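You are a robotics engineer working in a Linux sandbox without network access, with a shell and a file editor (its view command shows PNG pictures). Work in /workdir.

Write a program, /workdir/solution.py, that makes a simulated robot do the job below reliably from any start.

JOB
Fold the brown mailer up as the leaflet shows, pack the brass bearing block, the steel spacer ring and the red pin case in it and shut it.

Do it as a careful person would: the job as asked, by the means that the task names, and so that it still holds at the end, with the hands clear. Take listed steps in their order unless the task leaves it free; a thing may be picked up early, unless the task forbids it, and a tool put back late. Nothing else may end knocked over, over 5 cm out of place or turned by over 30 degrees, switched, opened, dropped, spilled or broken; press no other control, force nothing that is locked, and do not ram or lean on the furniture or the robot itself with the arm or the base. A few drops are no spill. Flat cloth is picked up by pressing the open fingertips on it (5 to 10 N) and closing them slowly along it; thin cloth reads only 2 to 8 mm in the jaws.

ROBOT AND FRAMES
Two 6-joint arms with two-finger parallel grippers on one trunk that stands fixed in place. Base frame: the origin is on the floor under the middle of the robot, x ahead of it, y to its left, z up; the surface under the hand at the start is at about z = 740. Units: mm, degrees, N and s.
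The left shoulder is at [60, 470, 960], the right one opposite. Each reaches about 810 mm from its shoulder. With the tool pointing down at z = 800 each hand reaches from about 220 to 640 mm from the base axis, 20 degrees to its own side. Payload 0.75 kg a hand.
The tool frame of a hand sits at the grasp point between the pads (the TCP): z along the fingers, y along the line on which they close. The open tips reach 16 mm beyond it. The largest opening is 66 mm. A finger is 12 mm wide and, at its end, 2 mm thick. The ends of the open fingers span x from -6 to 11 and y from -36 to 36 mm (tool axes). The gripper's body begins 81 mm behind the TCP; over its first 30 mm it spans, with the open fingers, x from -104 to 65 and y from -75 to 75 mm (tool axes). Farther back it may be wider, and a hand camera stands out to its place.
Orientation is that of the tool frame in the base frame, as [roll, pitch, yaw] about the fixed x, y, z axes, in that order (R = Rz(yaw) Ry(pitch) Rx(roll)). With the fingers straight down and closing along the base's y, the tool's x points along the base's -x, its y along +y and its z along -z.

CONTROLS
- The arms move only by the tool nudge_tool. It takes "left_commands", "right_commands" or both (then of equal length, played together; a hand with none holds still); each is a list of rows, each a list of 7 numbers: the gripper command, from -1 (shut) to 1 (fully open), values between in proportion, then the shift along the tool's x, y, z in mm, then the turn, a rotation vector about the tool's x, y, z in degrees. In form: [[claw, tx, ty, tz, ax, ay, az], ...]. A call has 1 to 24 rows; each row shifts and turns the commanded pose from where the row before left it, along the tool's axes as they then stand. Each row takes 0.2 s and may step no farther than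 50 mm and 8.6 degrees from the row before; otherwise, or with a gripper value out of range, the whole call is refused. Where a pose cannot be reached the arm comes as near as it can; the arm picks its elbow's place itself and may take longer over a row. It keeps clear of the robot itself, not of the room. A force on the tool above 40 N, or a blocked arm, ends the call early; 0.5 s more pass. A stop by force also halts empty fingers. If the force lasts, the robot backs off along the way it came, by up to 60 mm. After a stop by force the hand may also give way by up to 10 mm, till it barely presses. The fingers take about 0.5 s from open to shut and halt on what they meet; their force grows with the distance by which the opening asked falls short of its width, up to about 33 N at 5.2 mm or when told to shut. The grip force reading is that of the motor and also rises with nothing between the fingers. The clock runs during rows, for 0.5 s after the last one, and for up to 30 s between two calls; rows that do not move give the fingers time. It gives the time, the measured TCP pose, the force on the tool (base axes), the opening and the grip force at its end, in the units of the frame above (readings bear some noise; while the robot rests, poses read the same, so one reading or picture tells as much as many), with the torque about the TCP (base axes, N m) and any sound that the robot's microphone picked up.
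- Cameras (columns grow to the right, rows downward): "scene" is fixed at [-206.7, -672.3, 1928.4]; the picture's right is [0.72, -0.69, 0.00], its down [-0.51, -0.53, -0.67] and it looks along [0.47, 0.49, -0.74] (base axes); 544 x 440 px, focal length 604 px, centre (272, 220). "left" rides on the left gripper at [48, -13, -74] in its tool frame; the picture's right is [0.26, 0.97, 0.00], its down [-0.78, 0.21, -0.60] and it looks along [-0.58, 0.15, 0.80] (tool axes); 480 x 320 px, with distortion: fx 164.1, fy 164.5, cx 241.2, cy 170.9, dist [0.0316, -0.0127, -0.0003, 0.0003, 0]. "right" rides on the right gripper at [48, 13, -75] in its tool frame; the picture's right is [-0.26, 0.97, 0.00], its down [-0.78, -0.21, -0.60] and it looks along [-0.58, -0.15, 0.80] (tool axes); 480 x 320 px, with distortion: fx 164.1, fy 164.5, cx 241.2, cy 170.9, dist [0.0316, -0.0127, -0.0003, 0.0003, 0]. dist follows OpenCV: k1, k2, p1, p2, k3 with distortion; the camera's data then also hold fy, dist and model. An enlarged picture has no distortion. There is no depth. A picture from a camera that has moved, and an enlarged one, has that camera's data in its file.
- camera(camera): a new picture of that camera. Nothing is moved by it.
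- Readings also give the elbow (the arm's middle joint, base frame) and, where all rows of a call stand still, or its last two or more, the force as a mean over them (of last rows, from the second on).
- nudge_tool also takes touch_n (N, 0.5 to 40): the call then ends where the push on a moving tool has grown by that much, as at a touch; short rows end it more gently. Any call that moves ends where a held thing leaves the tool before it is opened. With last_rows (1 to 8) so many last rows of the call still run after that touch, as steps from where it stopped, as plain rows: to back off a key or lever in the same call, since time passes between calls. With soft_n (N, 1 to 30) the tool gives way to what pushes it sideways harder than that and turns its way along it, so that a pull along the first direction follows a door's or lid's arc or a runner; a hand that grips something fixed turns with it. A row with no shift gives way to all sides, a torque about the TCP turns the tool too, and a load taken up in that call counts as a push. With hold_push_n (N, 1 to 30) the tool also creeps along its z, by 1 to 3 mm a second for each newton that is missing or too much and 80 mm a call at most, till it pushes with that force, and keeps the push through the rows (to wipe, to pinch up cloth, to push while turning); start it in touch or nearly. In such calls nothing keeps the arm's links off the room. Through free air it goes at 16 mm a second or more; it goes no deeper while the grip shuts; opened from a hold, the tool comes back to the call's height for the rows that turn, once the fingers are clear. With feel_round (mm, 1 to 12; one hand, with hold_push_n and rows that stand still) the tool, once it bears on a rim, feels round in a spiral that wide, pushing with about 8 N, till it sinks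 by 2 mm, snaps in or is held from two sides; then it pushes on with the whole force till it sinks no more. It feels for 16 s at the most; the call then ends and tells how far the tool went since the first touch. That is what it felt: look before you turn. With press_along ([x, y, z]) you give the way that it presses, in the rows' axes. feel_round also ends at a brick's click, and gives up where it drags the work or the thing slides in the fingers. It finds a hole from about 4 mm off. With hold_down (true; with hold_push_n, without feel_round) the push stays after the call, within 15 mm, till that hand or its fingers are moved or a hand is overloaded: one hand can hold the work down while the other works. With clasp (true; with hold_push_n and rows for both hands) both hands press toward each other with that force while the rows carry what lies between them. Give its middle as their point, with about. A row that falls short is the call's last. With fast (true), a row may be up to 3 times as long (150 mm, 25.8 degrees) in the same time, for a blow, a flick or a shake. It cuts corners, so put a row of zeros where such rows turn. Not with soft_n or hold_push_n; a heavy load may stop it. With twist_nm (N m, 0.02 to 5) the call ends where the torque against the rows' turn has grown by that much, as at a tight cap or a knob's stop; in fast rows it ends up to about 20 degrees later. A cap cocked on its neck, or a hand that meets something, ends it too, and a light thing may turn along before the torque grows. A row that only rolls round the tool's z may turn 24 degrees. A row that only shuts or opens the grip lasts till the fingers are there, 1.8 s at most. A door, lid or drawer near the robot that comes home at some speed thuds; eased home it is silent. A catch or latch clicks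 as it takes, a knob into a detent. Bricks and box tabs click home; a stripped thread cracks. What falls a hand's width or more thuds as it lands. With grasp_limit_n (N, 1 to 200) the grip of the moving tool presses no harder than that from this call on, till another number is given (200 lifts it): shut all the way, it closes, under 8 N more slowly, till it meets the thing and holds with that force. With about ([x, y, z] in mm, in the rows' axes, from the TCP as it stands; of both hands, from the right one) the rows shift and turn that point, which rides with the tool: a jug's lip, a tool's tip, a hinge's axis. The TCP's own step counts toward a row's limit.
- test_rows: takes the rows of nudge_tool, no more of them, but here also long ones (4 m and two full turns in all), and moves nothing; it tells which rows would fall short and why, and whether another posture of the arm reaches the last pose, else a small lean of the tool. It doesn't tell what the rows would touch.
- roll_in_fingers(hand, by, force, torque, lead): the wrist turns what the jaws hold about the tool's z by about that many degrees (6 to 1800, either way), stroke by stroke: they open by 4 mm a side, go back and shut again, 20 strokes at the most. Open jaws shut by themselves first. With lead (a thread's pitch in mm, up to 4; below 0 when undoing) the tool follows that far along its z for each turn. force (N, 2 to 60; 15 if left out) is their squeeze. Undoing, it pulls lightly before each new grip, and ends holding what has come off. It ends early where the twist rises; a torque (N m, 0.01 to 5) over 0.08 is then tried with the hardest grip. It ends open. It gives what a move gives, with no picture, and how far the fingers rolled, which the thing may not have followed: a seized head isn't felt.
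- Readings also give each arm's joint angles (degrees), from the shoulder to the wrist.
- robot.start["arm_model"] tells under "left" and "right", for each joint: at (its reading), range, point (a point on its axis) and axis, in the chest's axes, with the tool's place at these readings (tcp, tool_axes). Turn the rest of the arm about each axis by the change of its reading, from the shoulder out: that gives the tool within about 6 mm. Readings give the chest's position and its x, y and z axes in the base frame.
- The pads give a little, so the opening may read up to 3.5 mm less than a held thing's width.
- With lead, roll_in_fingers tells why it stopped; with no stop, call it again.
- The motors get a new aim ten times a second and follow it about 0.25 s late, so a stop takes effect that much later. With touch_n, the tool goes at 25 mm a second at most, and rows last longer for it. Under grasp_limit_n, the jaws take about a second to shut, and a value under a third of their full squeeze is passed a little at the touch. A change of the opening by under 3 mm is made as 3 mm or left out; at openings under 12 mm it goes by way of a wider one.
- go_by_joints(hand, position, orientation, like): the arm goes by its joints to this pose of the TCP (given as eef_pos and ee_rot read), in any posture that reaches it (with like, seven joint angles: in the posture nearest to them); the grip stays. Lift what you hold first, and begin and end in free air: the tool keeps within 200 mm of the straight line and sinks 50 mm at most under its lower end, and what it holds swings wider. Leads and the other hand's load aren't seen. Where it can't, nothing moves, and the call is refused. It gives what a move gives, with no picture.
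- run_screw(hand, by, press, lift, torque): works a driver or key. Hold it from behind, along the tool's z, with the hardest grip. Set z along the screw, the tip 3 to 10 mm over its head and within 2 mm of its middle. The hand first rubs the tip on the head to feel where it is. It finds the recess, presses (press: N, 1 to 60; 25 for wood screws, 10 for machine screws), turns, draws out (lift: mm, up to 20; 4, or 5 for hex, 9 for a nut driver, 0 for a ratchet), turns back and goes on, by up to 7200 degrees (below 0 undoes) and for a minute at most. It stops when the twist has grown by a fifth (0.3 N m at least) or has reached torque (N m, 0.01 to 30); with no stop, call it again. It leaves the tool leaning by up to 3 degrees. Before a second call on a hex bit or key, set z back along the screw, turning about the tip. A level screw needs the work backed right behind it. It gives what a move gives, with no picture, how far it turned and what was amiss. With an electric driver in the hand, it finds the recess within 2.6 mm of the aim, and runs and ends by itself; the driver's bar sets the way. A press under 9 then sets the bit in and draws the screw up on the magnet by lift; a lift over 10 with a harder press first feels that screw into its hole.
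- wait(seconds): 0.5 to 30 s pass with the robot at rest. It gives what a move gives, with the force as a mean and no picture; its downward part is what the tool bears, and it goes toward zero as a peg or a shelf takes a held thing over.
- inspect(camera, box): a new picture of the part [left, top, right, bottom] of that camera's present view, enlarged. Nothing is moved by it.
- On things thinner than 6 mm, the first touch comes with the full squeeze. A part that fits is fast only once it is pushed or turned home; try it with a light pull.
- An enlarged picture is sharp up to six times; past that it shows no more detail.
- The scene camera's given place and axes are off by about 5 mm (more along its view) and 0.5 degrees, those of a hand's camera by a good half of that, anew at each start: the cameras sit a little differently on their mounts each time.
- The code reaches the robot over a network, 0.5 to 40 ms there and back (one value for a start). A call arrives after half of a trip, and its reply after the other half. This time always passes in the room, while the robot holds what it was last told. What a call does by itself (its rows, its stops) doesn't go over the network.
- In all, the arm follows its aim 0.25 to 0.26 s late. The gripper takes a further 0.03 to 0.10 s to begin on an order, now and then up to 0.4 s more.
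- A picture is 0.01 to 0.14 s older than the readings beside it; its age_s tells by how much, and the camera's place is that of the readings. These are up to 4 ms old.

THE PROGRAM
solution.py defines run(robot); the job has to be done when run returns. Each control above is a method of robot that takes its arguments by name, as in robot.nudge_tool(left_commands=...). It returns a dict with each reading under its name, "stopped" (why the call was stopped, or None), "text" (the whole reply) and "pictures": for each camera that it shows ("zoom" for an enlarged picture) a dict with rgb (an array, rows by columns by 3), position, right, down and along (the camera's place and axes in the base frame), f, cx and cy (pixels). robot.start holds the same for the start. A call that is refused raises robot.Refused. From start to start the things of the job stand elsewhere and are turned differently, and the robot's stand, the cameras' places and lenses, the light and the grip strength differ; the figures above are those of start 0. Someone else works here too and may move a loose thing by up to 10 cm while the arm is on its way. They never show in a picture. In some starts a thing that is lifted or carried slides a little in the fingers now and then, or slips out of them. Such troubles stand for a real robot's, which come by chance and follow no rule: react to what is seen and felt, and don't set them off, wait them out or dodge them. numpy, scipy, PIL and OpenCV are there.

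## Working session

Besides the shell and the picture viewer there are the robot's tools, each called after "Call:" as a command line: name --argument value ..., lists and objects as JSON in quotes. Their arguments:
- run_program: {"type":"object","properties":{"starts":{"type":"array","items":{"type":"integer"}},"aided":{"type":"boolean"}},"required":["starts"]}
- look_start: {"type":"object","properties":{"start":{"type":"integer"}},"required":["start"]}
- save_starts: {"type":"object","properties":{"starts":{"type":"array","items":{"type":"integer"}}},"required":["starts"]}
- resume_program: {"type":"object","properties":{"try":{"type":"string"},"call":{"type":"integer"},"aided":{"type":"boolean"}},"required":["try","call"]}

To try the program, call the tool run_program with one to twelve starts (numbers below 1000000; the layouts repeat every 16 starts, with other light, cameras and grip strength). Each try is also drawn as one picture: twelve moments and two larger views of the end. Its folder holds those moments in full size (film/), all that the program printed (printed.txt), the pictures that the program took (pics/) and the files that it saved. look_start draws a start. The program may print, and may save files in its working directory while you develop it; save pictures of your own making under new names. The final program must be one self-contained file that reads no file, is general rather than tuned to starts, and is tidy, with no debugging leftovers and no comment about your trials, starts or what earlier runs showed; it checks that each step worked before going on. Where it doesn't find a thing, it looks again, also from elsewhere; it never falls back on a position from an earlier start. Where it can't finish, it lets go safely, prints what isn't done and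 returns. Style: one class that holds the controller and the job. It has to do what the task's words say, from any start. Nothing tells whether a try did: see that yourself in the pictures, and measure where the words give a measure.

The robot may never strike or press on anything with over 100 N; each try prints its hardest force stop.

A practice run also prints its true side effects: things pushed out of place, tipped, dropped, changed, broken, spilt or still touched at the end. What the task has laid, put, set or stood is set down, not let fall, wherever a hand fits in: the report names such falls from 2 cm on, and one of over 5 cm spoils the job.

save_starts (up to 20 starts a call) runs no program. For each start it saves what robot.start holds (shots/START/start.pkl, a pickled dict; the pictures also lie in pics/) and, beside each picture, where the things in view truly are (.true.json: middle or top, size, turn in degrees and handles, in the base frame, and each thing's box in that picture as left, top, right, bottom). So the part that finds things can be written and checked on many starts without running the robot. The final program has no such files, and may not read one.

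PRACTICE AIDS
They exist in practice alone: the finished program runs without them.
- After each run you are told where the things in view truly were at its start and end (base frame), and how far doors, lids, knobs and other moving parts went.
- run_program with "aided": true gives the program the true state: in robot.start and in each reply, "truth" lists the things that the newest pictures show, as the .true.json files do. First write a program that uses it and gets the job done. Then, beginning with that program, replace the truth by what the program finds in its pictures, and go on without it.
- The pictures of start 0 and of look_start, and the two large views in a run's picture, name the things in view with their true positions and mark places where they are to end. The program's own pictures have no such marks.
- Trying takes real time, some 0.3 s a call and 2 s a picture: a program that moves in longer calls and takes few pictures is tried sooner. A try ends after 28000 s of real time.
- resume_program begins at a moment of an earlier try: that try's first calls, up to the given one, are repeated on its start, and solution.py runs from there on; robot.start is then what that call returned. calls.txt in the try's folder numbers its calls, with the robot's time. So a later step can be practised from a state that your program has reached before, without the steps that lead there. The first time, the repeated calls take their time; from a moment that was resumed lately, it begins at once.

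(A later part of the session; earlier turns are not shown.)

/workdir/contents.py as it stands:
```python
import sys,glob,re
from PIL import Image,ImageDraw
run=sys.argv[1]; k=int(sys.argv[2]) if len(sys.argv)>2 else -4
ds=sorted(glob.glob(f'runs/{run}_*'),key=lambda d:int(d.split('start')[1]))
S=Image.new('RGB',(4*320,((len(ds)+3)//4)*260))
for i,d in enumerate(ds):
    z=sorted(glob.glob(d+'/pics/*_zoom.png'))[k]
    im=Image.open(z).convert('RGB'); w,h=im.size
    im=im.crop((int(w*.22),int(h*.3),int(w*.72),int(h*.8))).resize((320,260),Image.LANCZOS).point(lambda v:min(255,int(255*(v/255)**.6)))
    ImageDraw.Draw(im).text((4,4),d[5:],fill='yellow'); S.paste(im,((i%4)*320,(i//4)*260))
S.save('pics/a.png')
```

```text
truly, at the start (base frame, mm): brown mailer middle [273.0, -67.0, 741.0], turned -94.0 degrees; brass bearing block middle [398.0, -409.0, 748.0], turned -21.0 degrees; brown mailer inside top [277.0, -67.0, 743.0], turned -94.0 degrees; steel spacer ring middle [375.0, 348.0, 748.0], turned 83.0 degrees; red pin case middle [524.0, 370.0, 749.0], turned -155.0 degrees; brown mailer left inner wall middle [287.0, 157.0, 741.0], turned to 0.0 degrees (shut 90.0, open 0.0); brown mailer left wall top middle [285.0, 118.0, 741.0], turned to 0.0 degrees (shut 90.0, open 0.0); brown mailer left outer wall middle [282.0, 78.0, 741.0], turned to 0.0 degrees (shut 90.0, open 0.0); brown mailer left back ear middle [383.0, 61.0, 741.0], turned to 0.0 degrees (shut 90.0, open 0.0); brown mailer back wall middle [376.0, -73.0, 741.0], turned to -0.0 degrees (shut 90.0, open 0.0); brown mailer right back ear middle [365.0, -208.0, 741.0], turned to 0.0 degrees (shut 90.0, open 0.0); brown mailer left front ear middle [180.0, 75.0, 741.0], turned to -0.0 degrees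 (shut 90.0, open 0.0); brown mailer right outer wall middle [263.0, -211.0, 741.0], turned to -0.0 degrees (shut 90.0, open 0.0); brown mailer left lid wing middle [485.0, 44.0, 741.0], turned to 0.0 degrees (shut 90.0, open 0.0); brown mailer right wall top middle [261.0, -251.0, 741.0], turned to 0.0 degrees (shut 90.0, open 0.0); brown mailer right lid wing middle [469.0, -204.0, 741.0], turned to 0.0 degrees (shut 90.0, open 0.0)
truly, at the end (base frame, mm): brown mailer right wall top middle [449.0, -106.0, 815.0], turned to 88.1 degrees (shut 90.0, open 0.0); brown mailer left wall top middle [456.0, 104.0, 814.0], turned to 91.3 degrees (shut 90.0, open 0.0); brown mailer right outer wall middle [449.0, -110.0, 778.0], turned to 89.6 degrees (shut 90.0, open 0.0); brown mailer left outer wall middle [456.0, 107.0, 778.0], turned to 89.6 degrees (shut 90.0, open 0.0); brown mailer right lid wing middle [450.0, -98.0, 785.0], turned to 89.2 degrees (shut 90.0, open 0.0); brown mailer right inner wall middle [449.0, -102.0, 779.0], turned to 91.3 degrees (shut 90.0, open 0.0); brown mailer left lid wing middle [457.0, 96.0, 785.0], turned to 89.2 degrees (shut 90.0, open 0.0); brown mailer left inner wall middle [456.0, 100.0, 778.0], turned to 88.1 degrees (shut 90.0, open 0.0); brown mailer lid middle [453.0, -1.0, 812.0], turned to 91.0 degrees (shut 90.0, open 0.0); brown mailer back wall middle [519.0, -3.0, 778.0], turned to 91.0 degrees (shut 90.0, open 0.0); brown mailer front wall middle [386.0, 1.0, 778.0], turned to 89.3 degrees (shut 90.0, open 0.0); brown mailer tuck flap middle [389.0, 1.0, 777.0], turned to 88.7 degrees (shut 90.0, open 0.0); leaflet middle [744.0, -38.0, 873.0], turned -87.0 degrees
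truly, parts that move: brown mailer left inner wall turns from 90 (shut) to 0 (open) degrees: 0 at the start, 0 to 119.3 on the way, 88.1 at the end; brown mailer left wall top turns from 90 (shut) to 0 (open) degrees: 0 at the start, 0 to 97.3 on the way, 91.3 at the end; brown mailer left outer wall turns from 90 (shut) to 0 (open) degrees: 0 at the start, 0 to 90.4 on the way, 89.6 at the end; brown mailer left back ear turns from 90 (shut) to 0 (open) degrees: 0 at the start, -6.8 to 130 on the way, 89.6 at the end; brown mailer back wall turns from 90 (shut) to 0 (open) degrees: -0 at the start, -0 to 95.9 on the way, 91 at the end; brown mailer right back ear turns from 90 (shut) to 0 (open) degrees: 0 at the start, -0.9 to 139.5 on the way, 89.6 at the end; brown mailer left front ear turns from 90 (shut) to 0 (open) degrees: -0 at the start, -22.2 to 134.8 on the way, 89.6 at the end; brown mailer right outer wall turns from 90 (shut) to 0 (open) degrees: -0 at the start, -0.3 to 90.4 on the way, 89.6 at the end
The mailer is folded, packed and shut.

start 280: the program ran to its end; ended at 907 s after 556 calls; force stops 0; side effects: none; picture: runs/083_start280/film.png
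truly, at the start (base frame, mm): brown mailer middle [288.0, 120.0, 741.0], turned -124.0 degrees; brass bearing block middle [440.0, -244.0, 748.0], turned -80.0 degrees; brown mailer inside top [292.0, 117.0, 743.0], turned -124.0 degrees; steel spacer ring middle [519.0, 308.0, 748.0], turned -100.0 degrees; red pin case middle [529.0, 464.0, 749.0], turned -14.0 degrees; brown mailer right back ear middle [296.0, -49.0, 741.0], turned to 0.0 degrees (shut 90.0, open 0.0); brown mailer right outer wall middle [207.0, 0.0, 741.0], turned to -0.0 degrees (shut 90.0, open 0.0); brown mailer right wall top middle [184.0, -33.0, 741.0], turned to 0.0 degrees (shut 90.0, open 0.0); brown mailer right inner wall middle [162.0, -66.0, 741.0], turned to 0.0 degrees (shut 90.0, open 0.0); brown mailer right lid wing middle [388.0, -99.0, 741.0], turned to 0.0 degrees (shut 90.0, open 0.0); brown mailer back wall middle [374.0, 62.0, 741.0], turned to -0.0 degrees (shut 90.0, open 0.0); brown mailer lid middle [457.0, 5.0, 741.0], turned to -0.0 degrees (shut 90.0, open 0.0); brown mailer left wall top middle [392.0, 272.0, 741.0], turned to 0.0 degrees (shut 90.0, open 0.0); brown mailer left inner wall middle [414.0, 305.0, 741.0], turned to 0.0 degrees (shut 90.0, open 0.0); brown mailer left outer wall middle [370.0, 240.0, 741.0], turned to 0.0 degrees (shut 90.0, open 0.0); brown mailer left front ear middle [280.0, 288.0, 741.0], turned to -0.0 degrees (shut 90.0, open 0.0)
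truly, at the end (base frame, mm): brown mailer right wall top middle [449.0, -100.0, 814.0], turned to 90.8 degrees (shut 90.0, open 0.0); brown mailer left wall top middle [443.0, 110.0, 814.0], turned to 92.4 degrees (shut 90.0, open 0.0); brown mailer right outer wall middle [449.0, -103.0, 778.0], turned to 89.6 degrees (shut 90.0, open 0.0); brown mailer left outer wall middle [443.0, 113.0, 778.0], turned to 89.6 degrees (shut 90.0, open 0.0); brown mailer left lid wing middle [444.0, 102.0, 785.0], turned to 89.2 degrees (shut 90.0, open 0.0); brown mailer right inner wall middle [449.0, -96.0, 778.0], turned to 88.6 degrees (shut 90.0, open 0.0); brown mailer left inner wall middle [443.0, 106.0, 778.0], turned to 87.1 degrees (shut 90.0, open 0.0); brown mailer lid middle [446.0, 5.0, 812.0], turned to 91.0 degrees (shut 90.0, open 0.0); brown mailer back wall middle [512.0, 7.0, 778.0], turned to 91.0 degrees (shut 90.0, open 0.0); brown mailer front wall middle [379.0, 3.0, 778.0], turned to 89.3 degrees (shut 90.0, open 0.0); brown mailer tuck flap middle [382.0, 3.0, 777.0], turned to 88.7 degrees (shut 90.0, open 0.0); leaflet middle [742.0, 69.0, 873.0], turned -91.0 degrees
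truly, parts that move: brown mailer right back ear turns from 90 (shut) to 0 (open) degrees: 0 at the start, -1.1 to 132.3 on the way, 89.6 at the end; brown mailer right outer wall turns from 90 (shut) to 0 (open) degrees: -0 at the start, -0.1 to 90.4 on the way, 89.6 at the end; brown mailer right wall top turns from 90 (shut) to 0 (open) degrees: 0 at the start, 0 to 98.5 on the way, 90.8 at the end; brown mailer right inner wall turns from 90 (shut) to 0 (open) degrees: 0 at the start, -0.1 to 109.6 on the way, 88.6 at the end; brown mailer right lid wing turns from 90 (shut) to 0 (open) degrees: 0 at the start, -1.1 to 112.7 on the way, 89.2 at the end; brown mailer back wall turns from 90 (shut) to 0 (open) degrees: -0 at the start, -0 to 140 on the way, 91 at the end; brown mailer lid turns from 90 (shut) to 0 (open) degrees: -0 at the start, -3.4 to 91 on the way, 91 at the end; brown mailer left wall top turns from 90 (shut) to 0 (open) degrees: 0 at the start, -0.1 to 94.3 on the way, 92.4 at the end
The mailer is folded, packed and shut.

start 281: the program ran to its end; ended at 944 s after 593 calls; force stops 0; side effects: none; picture: runs/083_start281/film.png
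truly, at the start (base frame, mm): brown mailer middle [239.0, 14.0, 741.0], turned -99.0 degrees; brass bearing block middle [422.0, -299.0, 748.0], turned -86.0 degrees; brown mailer inside top [243.0, 14.0, 743.0], turned -99.0 degrees; steel spacer ring middle [438.0, 245.0, 748.0], turned 109.0 degrees; red pin case middle [574.0, 275.0, 749.0], turned 143.0 degrees; brown mailer right back ear middle [320.0, -135.0, 741.0], turned to 0.0 degrees (shut 90.0, open 0.0); brown mailer right lid wing middle [424.0, -140.0, 741.0], turned to 0.0 degrees (shut 90.0, open 0.0); brown mailer right outer wall middle [218.0, -129.0, 741.0], turned to -0.0 degrees (shut 90.0, open 0.0); brown mailer back wall middle [341.0, -1.0, 741.0], turned to -0.0 degrees (shut 90.0, open 0.0); brown mailer right wall top middle [212.0, -169.0, 741.0], turned to 0.0 degrees (shut 90.0, open 0.0); brown mailer right inner wall middle [206.0, -208.0, 741.0], turned to 0.0 degrees (shut 90.0, open 0.0); brown mailer lid middle [441.0, -16.0, 741.0], turned to -0.0 degrees (shut 90.0, open 0.0); brown mailer left inner wall middle [273.0, 236.0, 741.0], turned to 0.0 degrees (shut 90.0, open 0.0); brown mailer left back ear middle [360.0, 132.0, 741.0], turned to 0.0 degrees (shut 90.0, open 0.0); brown mailer left wall top middle [267.0, 197.0, 741.0], turned to 0.0 degrees (shut 90.0, open 0.0); brown mailer left lid wing middle [461.0, 107.0, 741.0], turned to 0.0 degrees (shut 90.0, open 0.0)
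truly, at the end (base frame, mm): brown mailer left wall top middle [444.0, 100.0, 815.0], turned to 84.3 degrees (shut 90.0, open 0.0); brown mailer right wall top middle [444.0, -110.0, 815.0], turned to 90.1 degrees (shut 90.0, open 0.0); brown mailer left outer wall middle [444.0, 104.0, 778.0], turned to 89.7 degrees (shut 90.0, open 0.0); brown mailer left lid wing middle [444.0, 93.0, 785.0], turned to 89.2 degrees (shut 90.0, open 0.0); brown mailer right outer wall middle [444.0, -113.0, 778.0], turned to 89.6 degrees (shut 90.0, open 0.0); brown mailer left inner wall middle [444.0, 97.0, 779.0], turned to 95.1 degrees (shut 90.0, open 0.0); brown mailer right lid wing middle [444.0, -102.0, 785.0], turned to 89.2 degrees (shut 90.0, open 0.0); brown mailer right inner wall middle [444.0, -106.0, 778.0], turned to 89.4 degrees (shut 90.0, open 0.0); brown mailer lid middle [444.0, -5.0, 812.0], turned to 91.0 degrees (shut 90.0, open 0.0); brown mailer back wall middle [510.0, -5.0, 778.0], turned to 91.0 degrees (shut 90.0, open 0.0); brown mailer tuck flap middle [380.0, -5.0, 777.0], turned to 88.7 degrees (shut 90.0, open 0.0); brown mailer front wall middle [377.0, -5.0, 778.0], turned to 89.3 degrees (shut 90.0, open 0.0); leaflet middle [749.0, 94.0, 873.0], turned -91.0 degrees
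truly, parts that move: brown mailer right back ear turns from 90 (shut) to 0 (open) degrees: 0 at the start, -1 to 138 on the way, 89.6 at the end; brown mailer right lid wing turns from 90 (shut) to 0 (open) degrees: 0 at the start, -0.6 to 116.9 on the way, 89.2 at the end; brown mailer right outer wall turns from 90 (shut) to 0 (open) degrees: -0 at the start, -0.1 to 90.4 on the way, 89.6 at the end; brown mailer back wall turns from 90 (shut) to 0 (open) degrees: -0 at the start, -0 to 140.1 on the way, 91 at the end; brown mailer right wall top turns from 90 (shut) to 0 (open) degrees: 0 at the start, -0.1 to 98.2 on the way, 90.1 at the end; brown mailer right inner wall turns from 90 (shut) to 0 (open) degrees: 0 at the start, -0.1 to 111.3 on the way, 89.4 at the end; brown mailer lid turns from 90 (shut) to 0 (open) degrees: -0 at the start, -1.6 to 91 on the way, 91 at the end; brown mailer left inner wall turns from 90 (shut) to 0 (open) degrees: 0 at the start, 0 to 118.1 on the way, 95.1 at the end
The mailer is folded, packed and shut.

start 282: the program ran to its end; ended at 947 s after 599 calls; force stops 0; side effects: none; picture: runs/083_start282/film.png
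truly, at the start (base frame, mm): brown mailer middle [310.0, 34.0, 741.0], turned -126.0 degrees; brass bearing block middle [580.0, -323.0, 748.0], turned 9.0 degrees; brown mailer inside top [313.0, 32.0, 743.0], turned -126.0 degrees; steel spacer ring middle [387.0, 333.0, 748.0], turned 88.0 degrees; red pin case middle [594.0, 329.0, 749.0], turned -83.0 degrees; brown mailer right back ear middle [314.0, -135.0, 741.0], turned to 0.0 degrees (shut 90.0, open 0.0); brown mailer back wall middle [393.0, -26.0, 741.0], turned to -0.0 degrees (shut 90.0, open 0.0); brown mailer right lid wing middle [404.0, -187.0, 741.0], turned to 0.0 degrees (shut 90.0, open 0.0); brown mailer right outer wall middle [225.0, -84.0, 741.0], turned to -0.0 degrees (shut 90.0, open 0.0); brown mailer lid middle [476.0, -85.0, 741.0], turned to -0.0 degrees (shut 90.0, open 0.0); brown mailer right wall top middle [202.0, -116.0, 741.0], turned to 0.0 degrees (shut 90.0, open 0.0); brown mailer left outer wall middle [394.0, 152.0, 741.0], turned to 0.0 degrees (shut 90.0, open 0.0); brown mailer left wall top middle [417.0, 184.0, 741.0], turned to 0.0 degrees (shut 90.0, open 0.0); brown mailer right inner wall middle [179.0, -148.0, 741.0], turned to 0.0 degrees (shut 90.0, open 0.0); brown mailer left front ear middle [306.0, 203.0, 741.0], turned to -0.0 degrees (shut 90.0, open 0.0); brown mailer left inner wall middle [440.0, 216.0, 741.0], turned to 0.0 degrees (shut 90.0, open 0.0)
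truly, at the end (base frame, mm): brown mailer left wall top middle [456.0, 123.0, 815.0], turned to 90.3 degrees (shut 90.0, open 0.0); brown mailer right wall top middle [465.0, -88.0, 814.0], turned to 93.7 degrees (shut 90.0, open 0.0); brown mailer left outer wall middle [456.0, 126.0, 778.0], turned to 89.6 degrees (shut 90.0, open 0.0); brown mailer right outer wall middle [465.0, -91.0, 778.0], turned to 89.6 degrees (shut 90.0, open 0.0); brown mailer left lid wing middle [457.0, 115.0, 785.0], turned to 89.2 degrees (shut 90.0, open 0.0); brown mailer left inner wall middle [456.0, 119.0, 778.0], turned to 89.2 degrees (shut 90.0, open 0.0); brown mailer right lid wing middle [465.0, -80.0, 785.0], turned to 89.2 degrees (shut 90.0, open 0.0); brown mailer right inner wall middle [465.0, -84.0, 778.0], turned to 85.7 degrees (shut 90.0, open 0.0); brown mailer lid middle [461.0, 17.0, 812.0], turned to 91.0 degrees (shut 90.0, open 0.0); brown mailer front wall middle [394.0, 15.0, 778.0], turned to 89.3 degrees (shut 90.0, open 0.0); brown mailer back wall middle [526.0, 20.0, 778.0], turned to 91.0 degrees (shut 90.0, open 0.0); brown mailer tuck flap middle [397.0, 15.0, 777.0], turned to 88.7 degrees (shut 90.0, open 0.0); leaflet middle [796.0, -36.0, 873.0], turned -90.0 degrees
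truly, parts that move: brown mailer right back ear turns from 90 (shut) to 0 (open) degrees: 0 at the start, -1.1 to 137.1 on the way, 89.6 at the end; brown mailer back wall turns from 90 (shut) to 0 (open) degrees: -0 at the start, -0 to 140.2 on the way, 91 at the end; brown mailer right lid wing turns from 90 (shut) to 0 (open) degrees: 0 at the start, -0.7 to 113.6 on the way, 89.2 at the end; brown mailer right outer wall turns from 90 (shut) to 0 (open) degrees: -0 at the start, -0 to 90.4 on the way, 89.6 at the end; brown mailer lid turns from 90 (shut) to 0 (open) degrees: -0 at the start, -1.8 to 91 on the way, 91 at the end; brown mailer right wall top turns from 90 (shut) to 0 (open) degrees: 0 at the start, -0.1 to 98.6 on the way, 93.7 at the end; brown mailer left outer wall turns from 90 (shut) to 0 (open) degrees: 0 at the start, 0 to 90.4 on the way, 89.6 at the end; brown mailer left wall top turns from 90 (shut) to 0 (open) degrees: 0 at the start, 0 to 98 on the way, 90.3 at the end
The mailer is folded, packed and shut.
```

```bash
cd /workdir && python3 contents.py 083 -4 && cp pics/a.png pics/contents083.png && cp solution.py fallback6.py && cmp solution.py runs/083_start271/solution.py && echo "file is the one tested"
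```

```text
file is the one tested
```

View /workdir/pics/contents083.png

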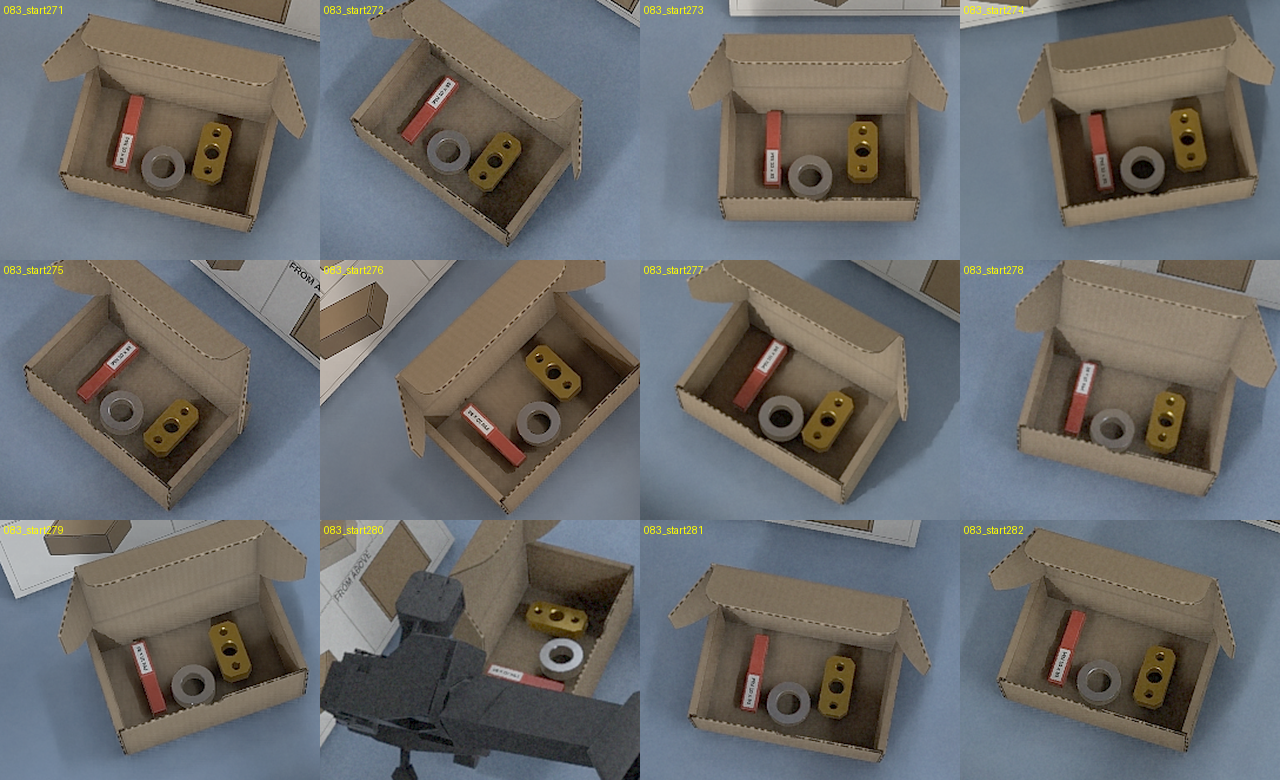

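View /workdir/runs/083_start277/film.png

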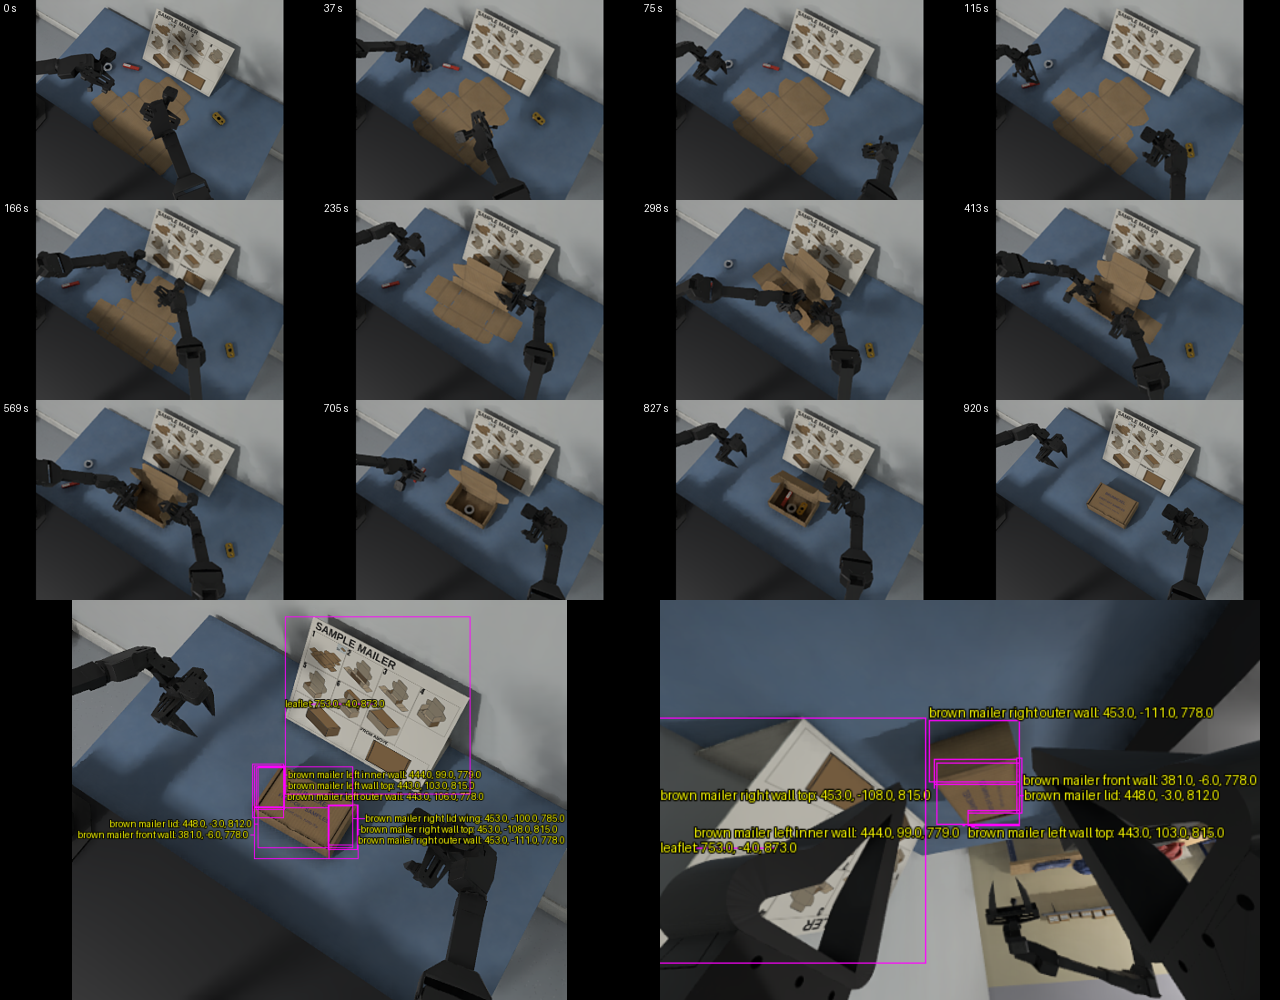

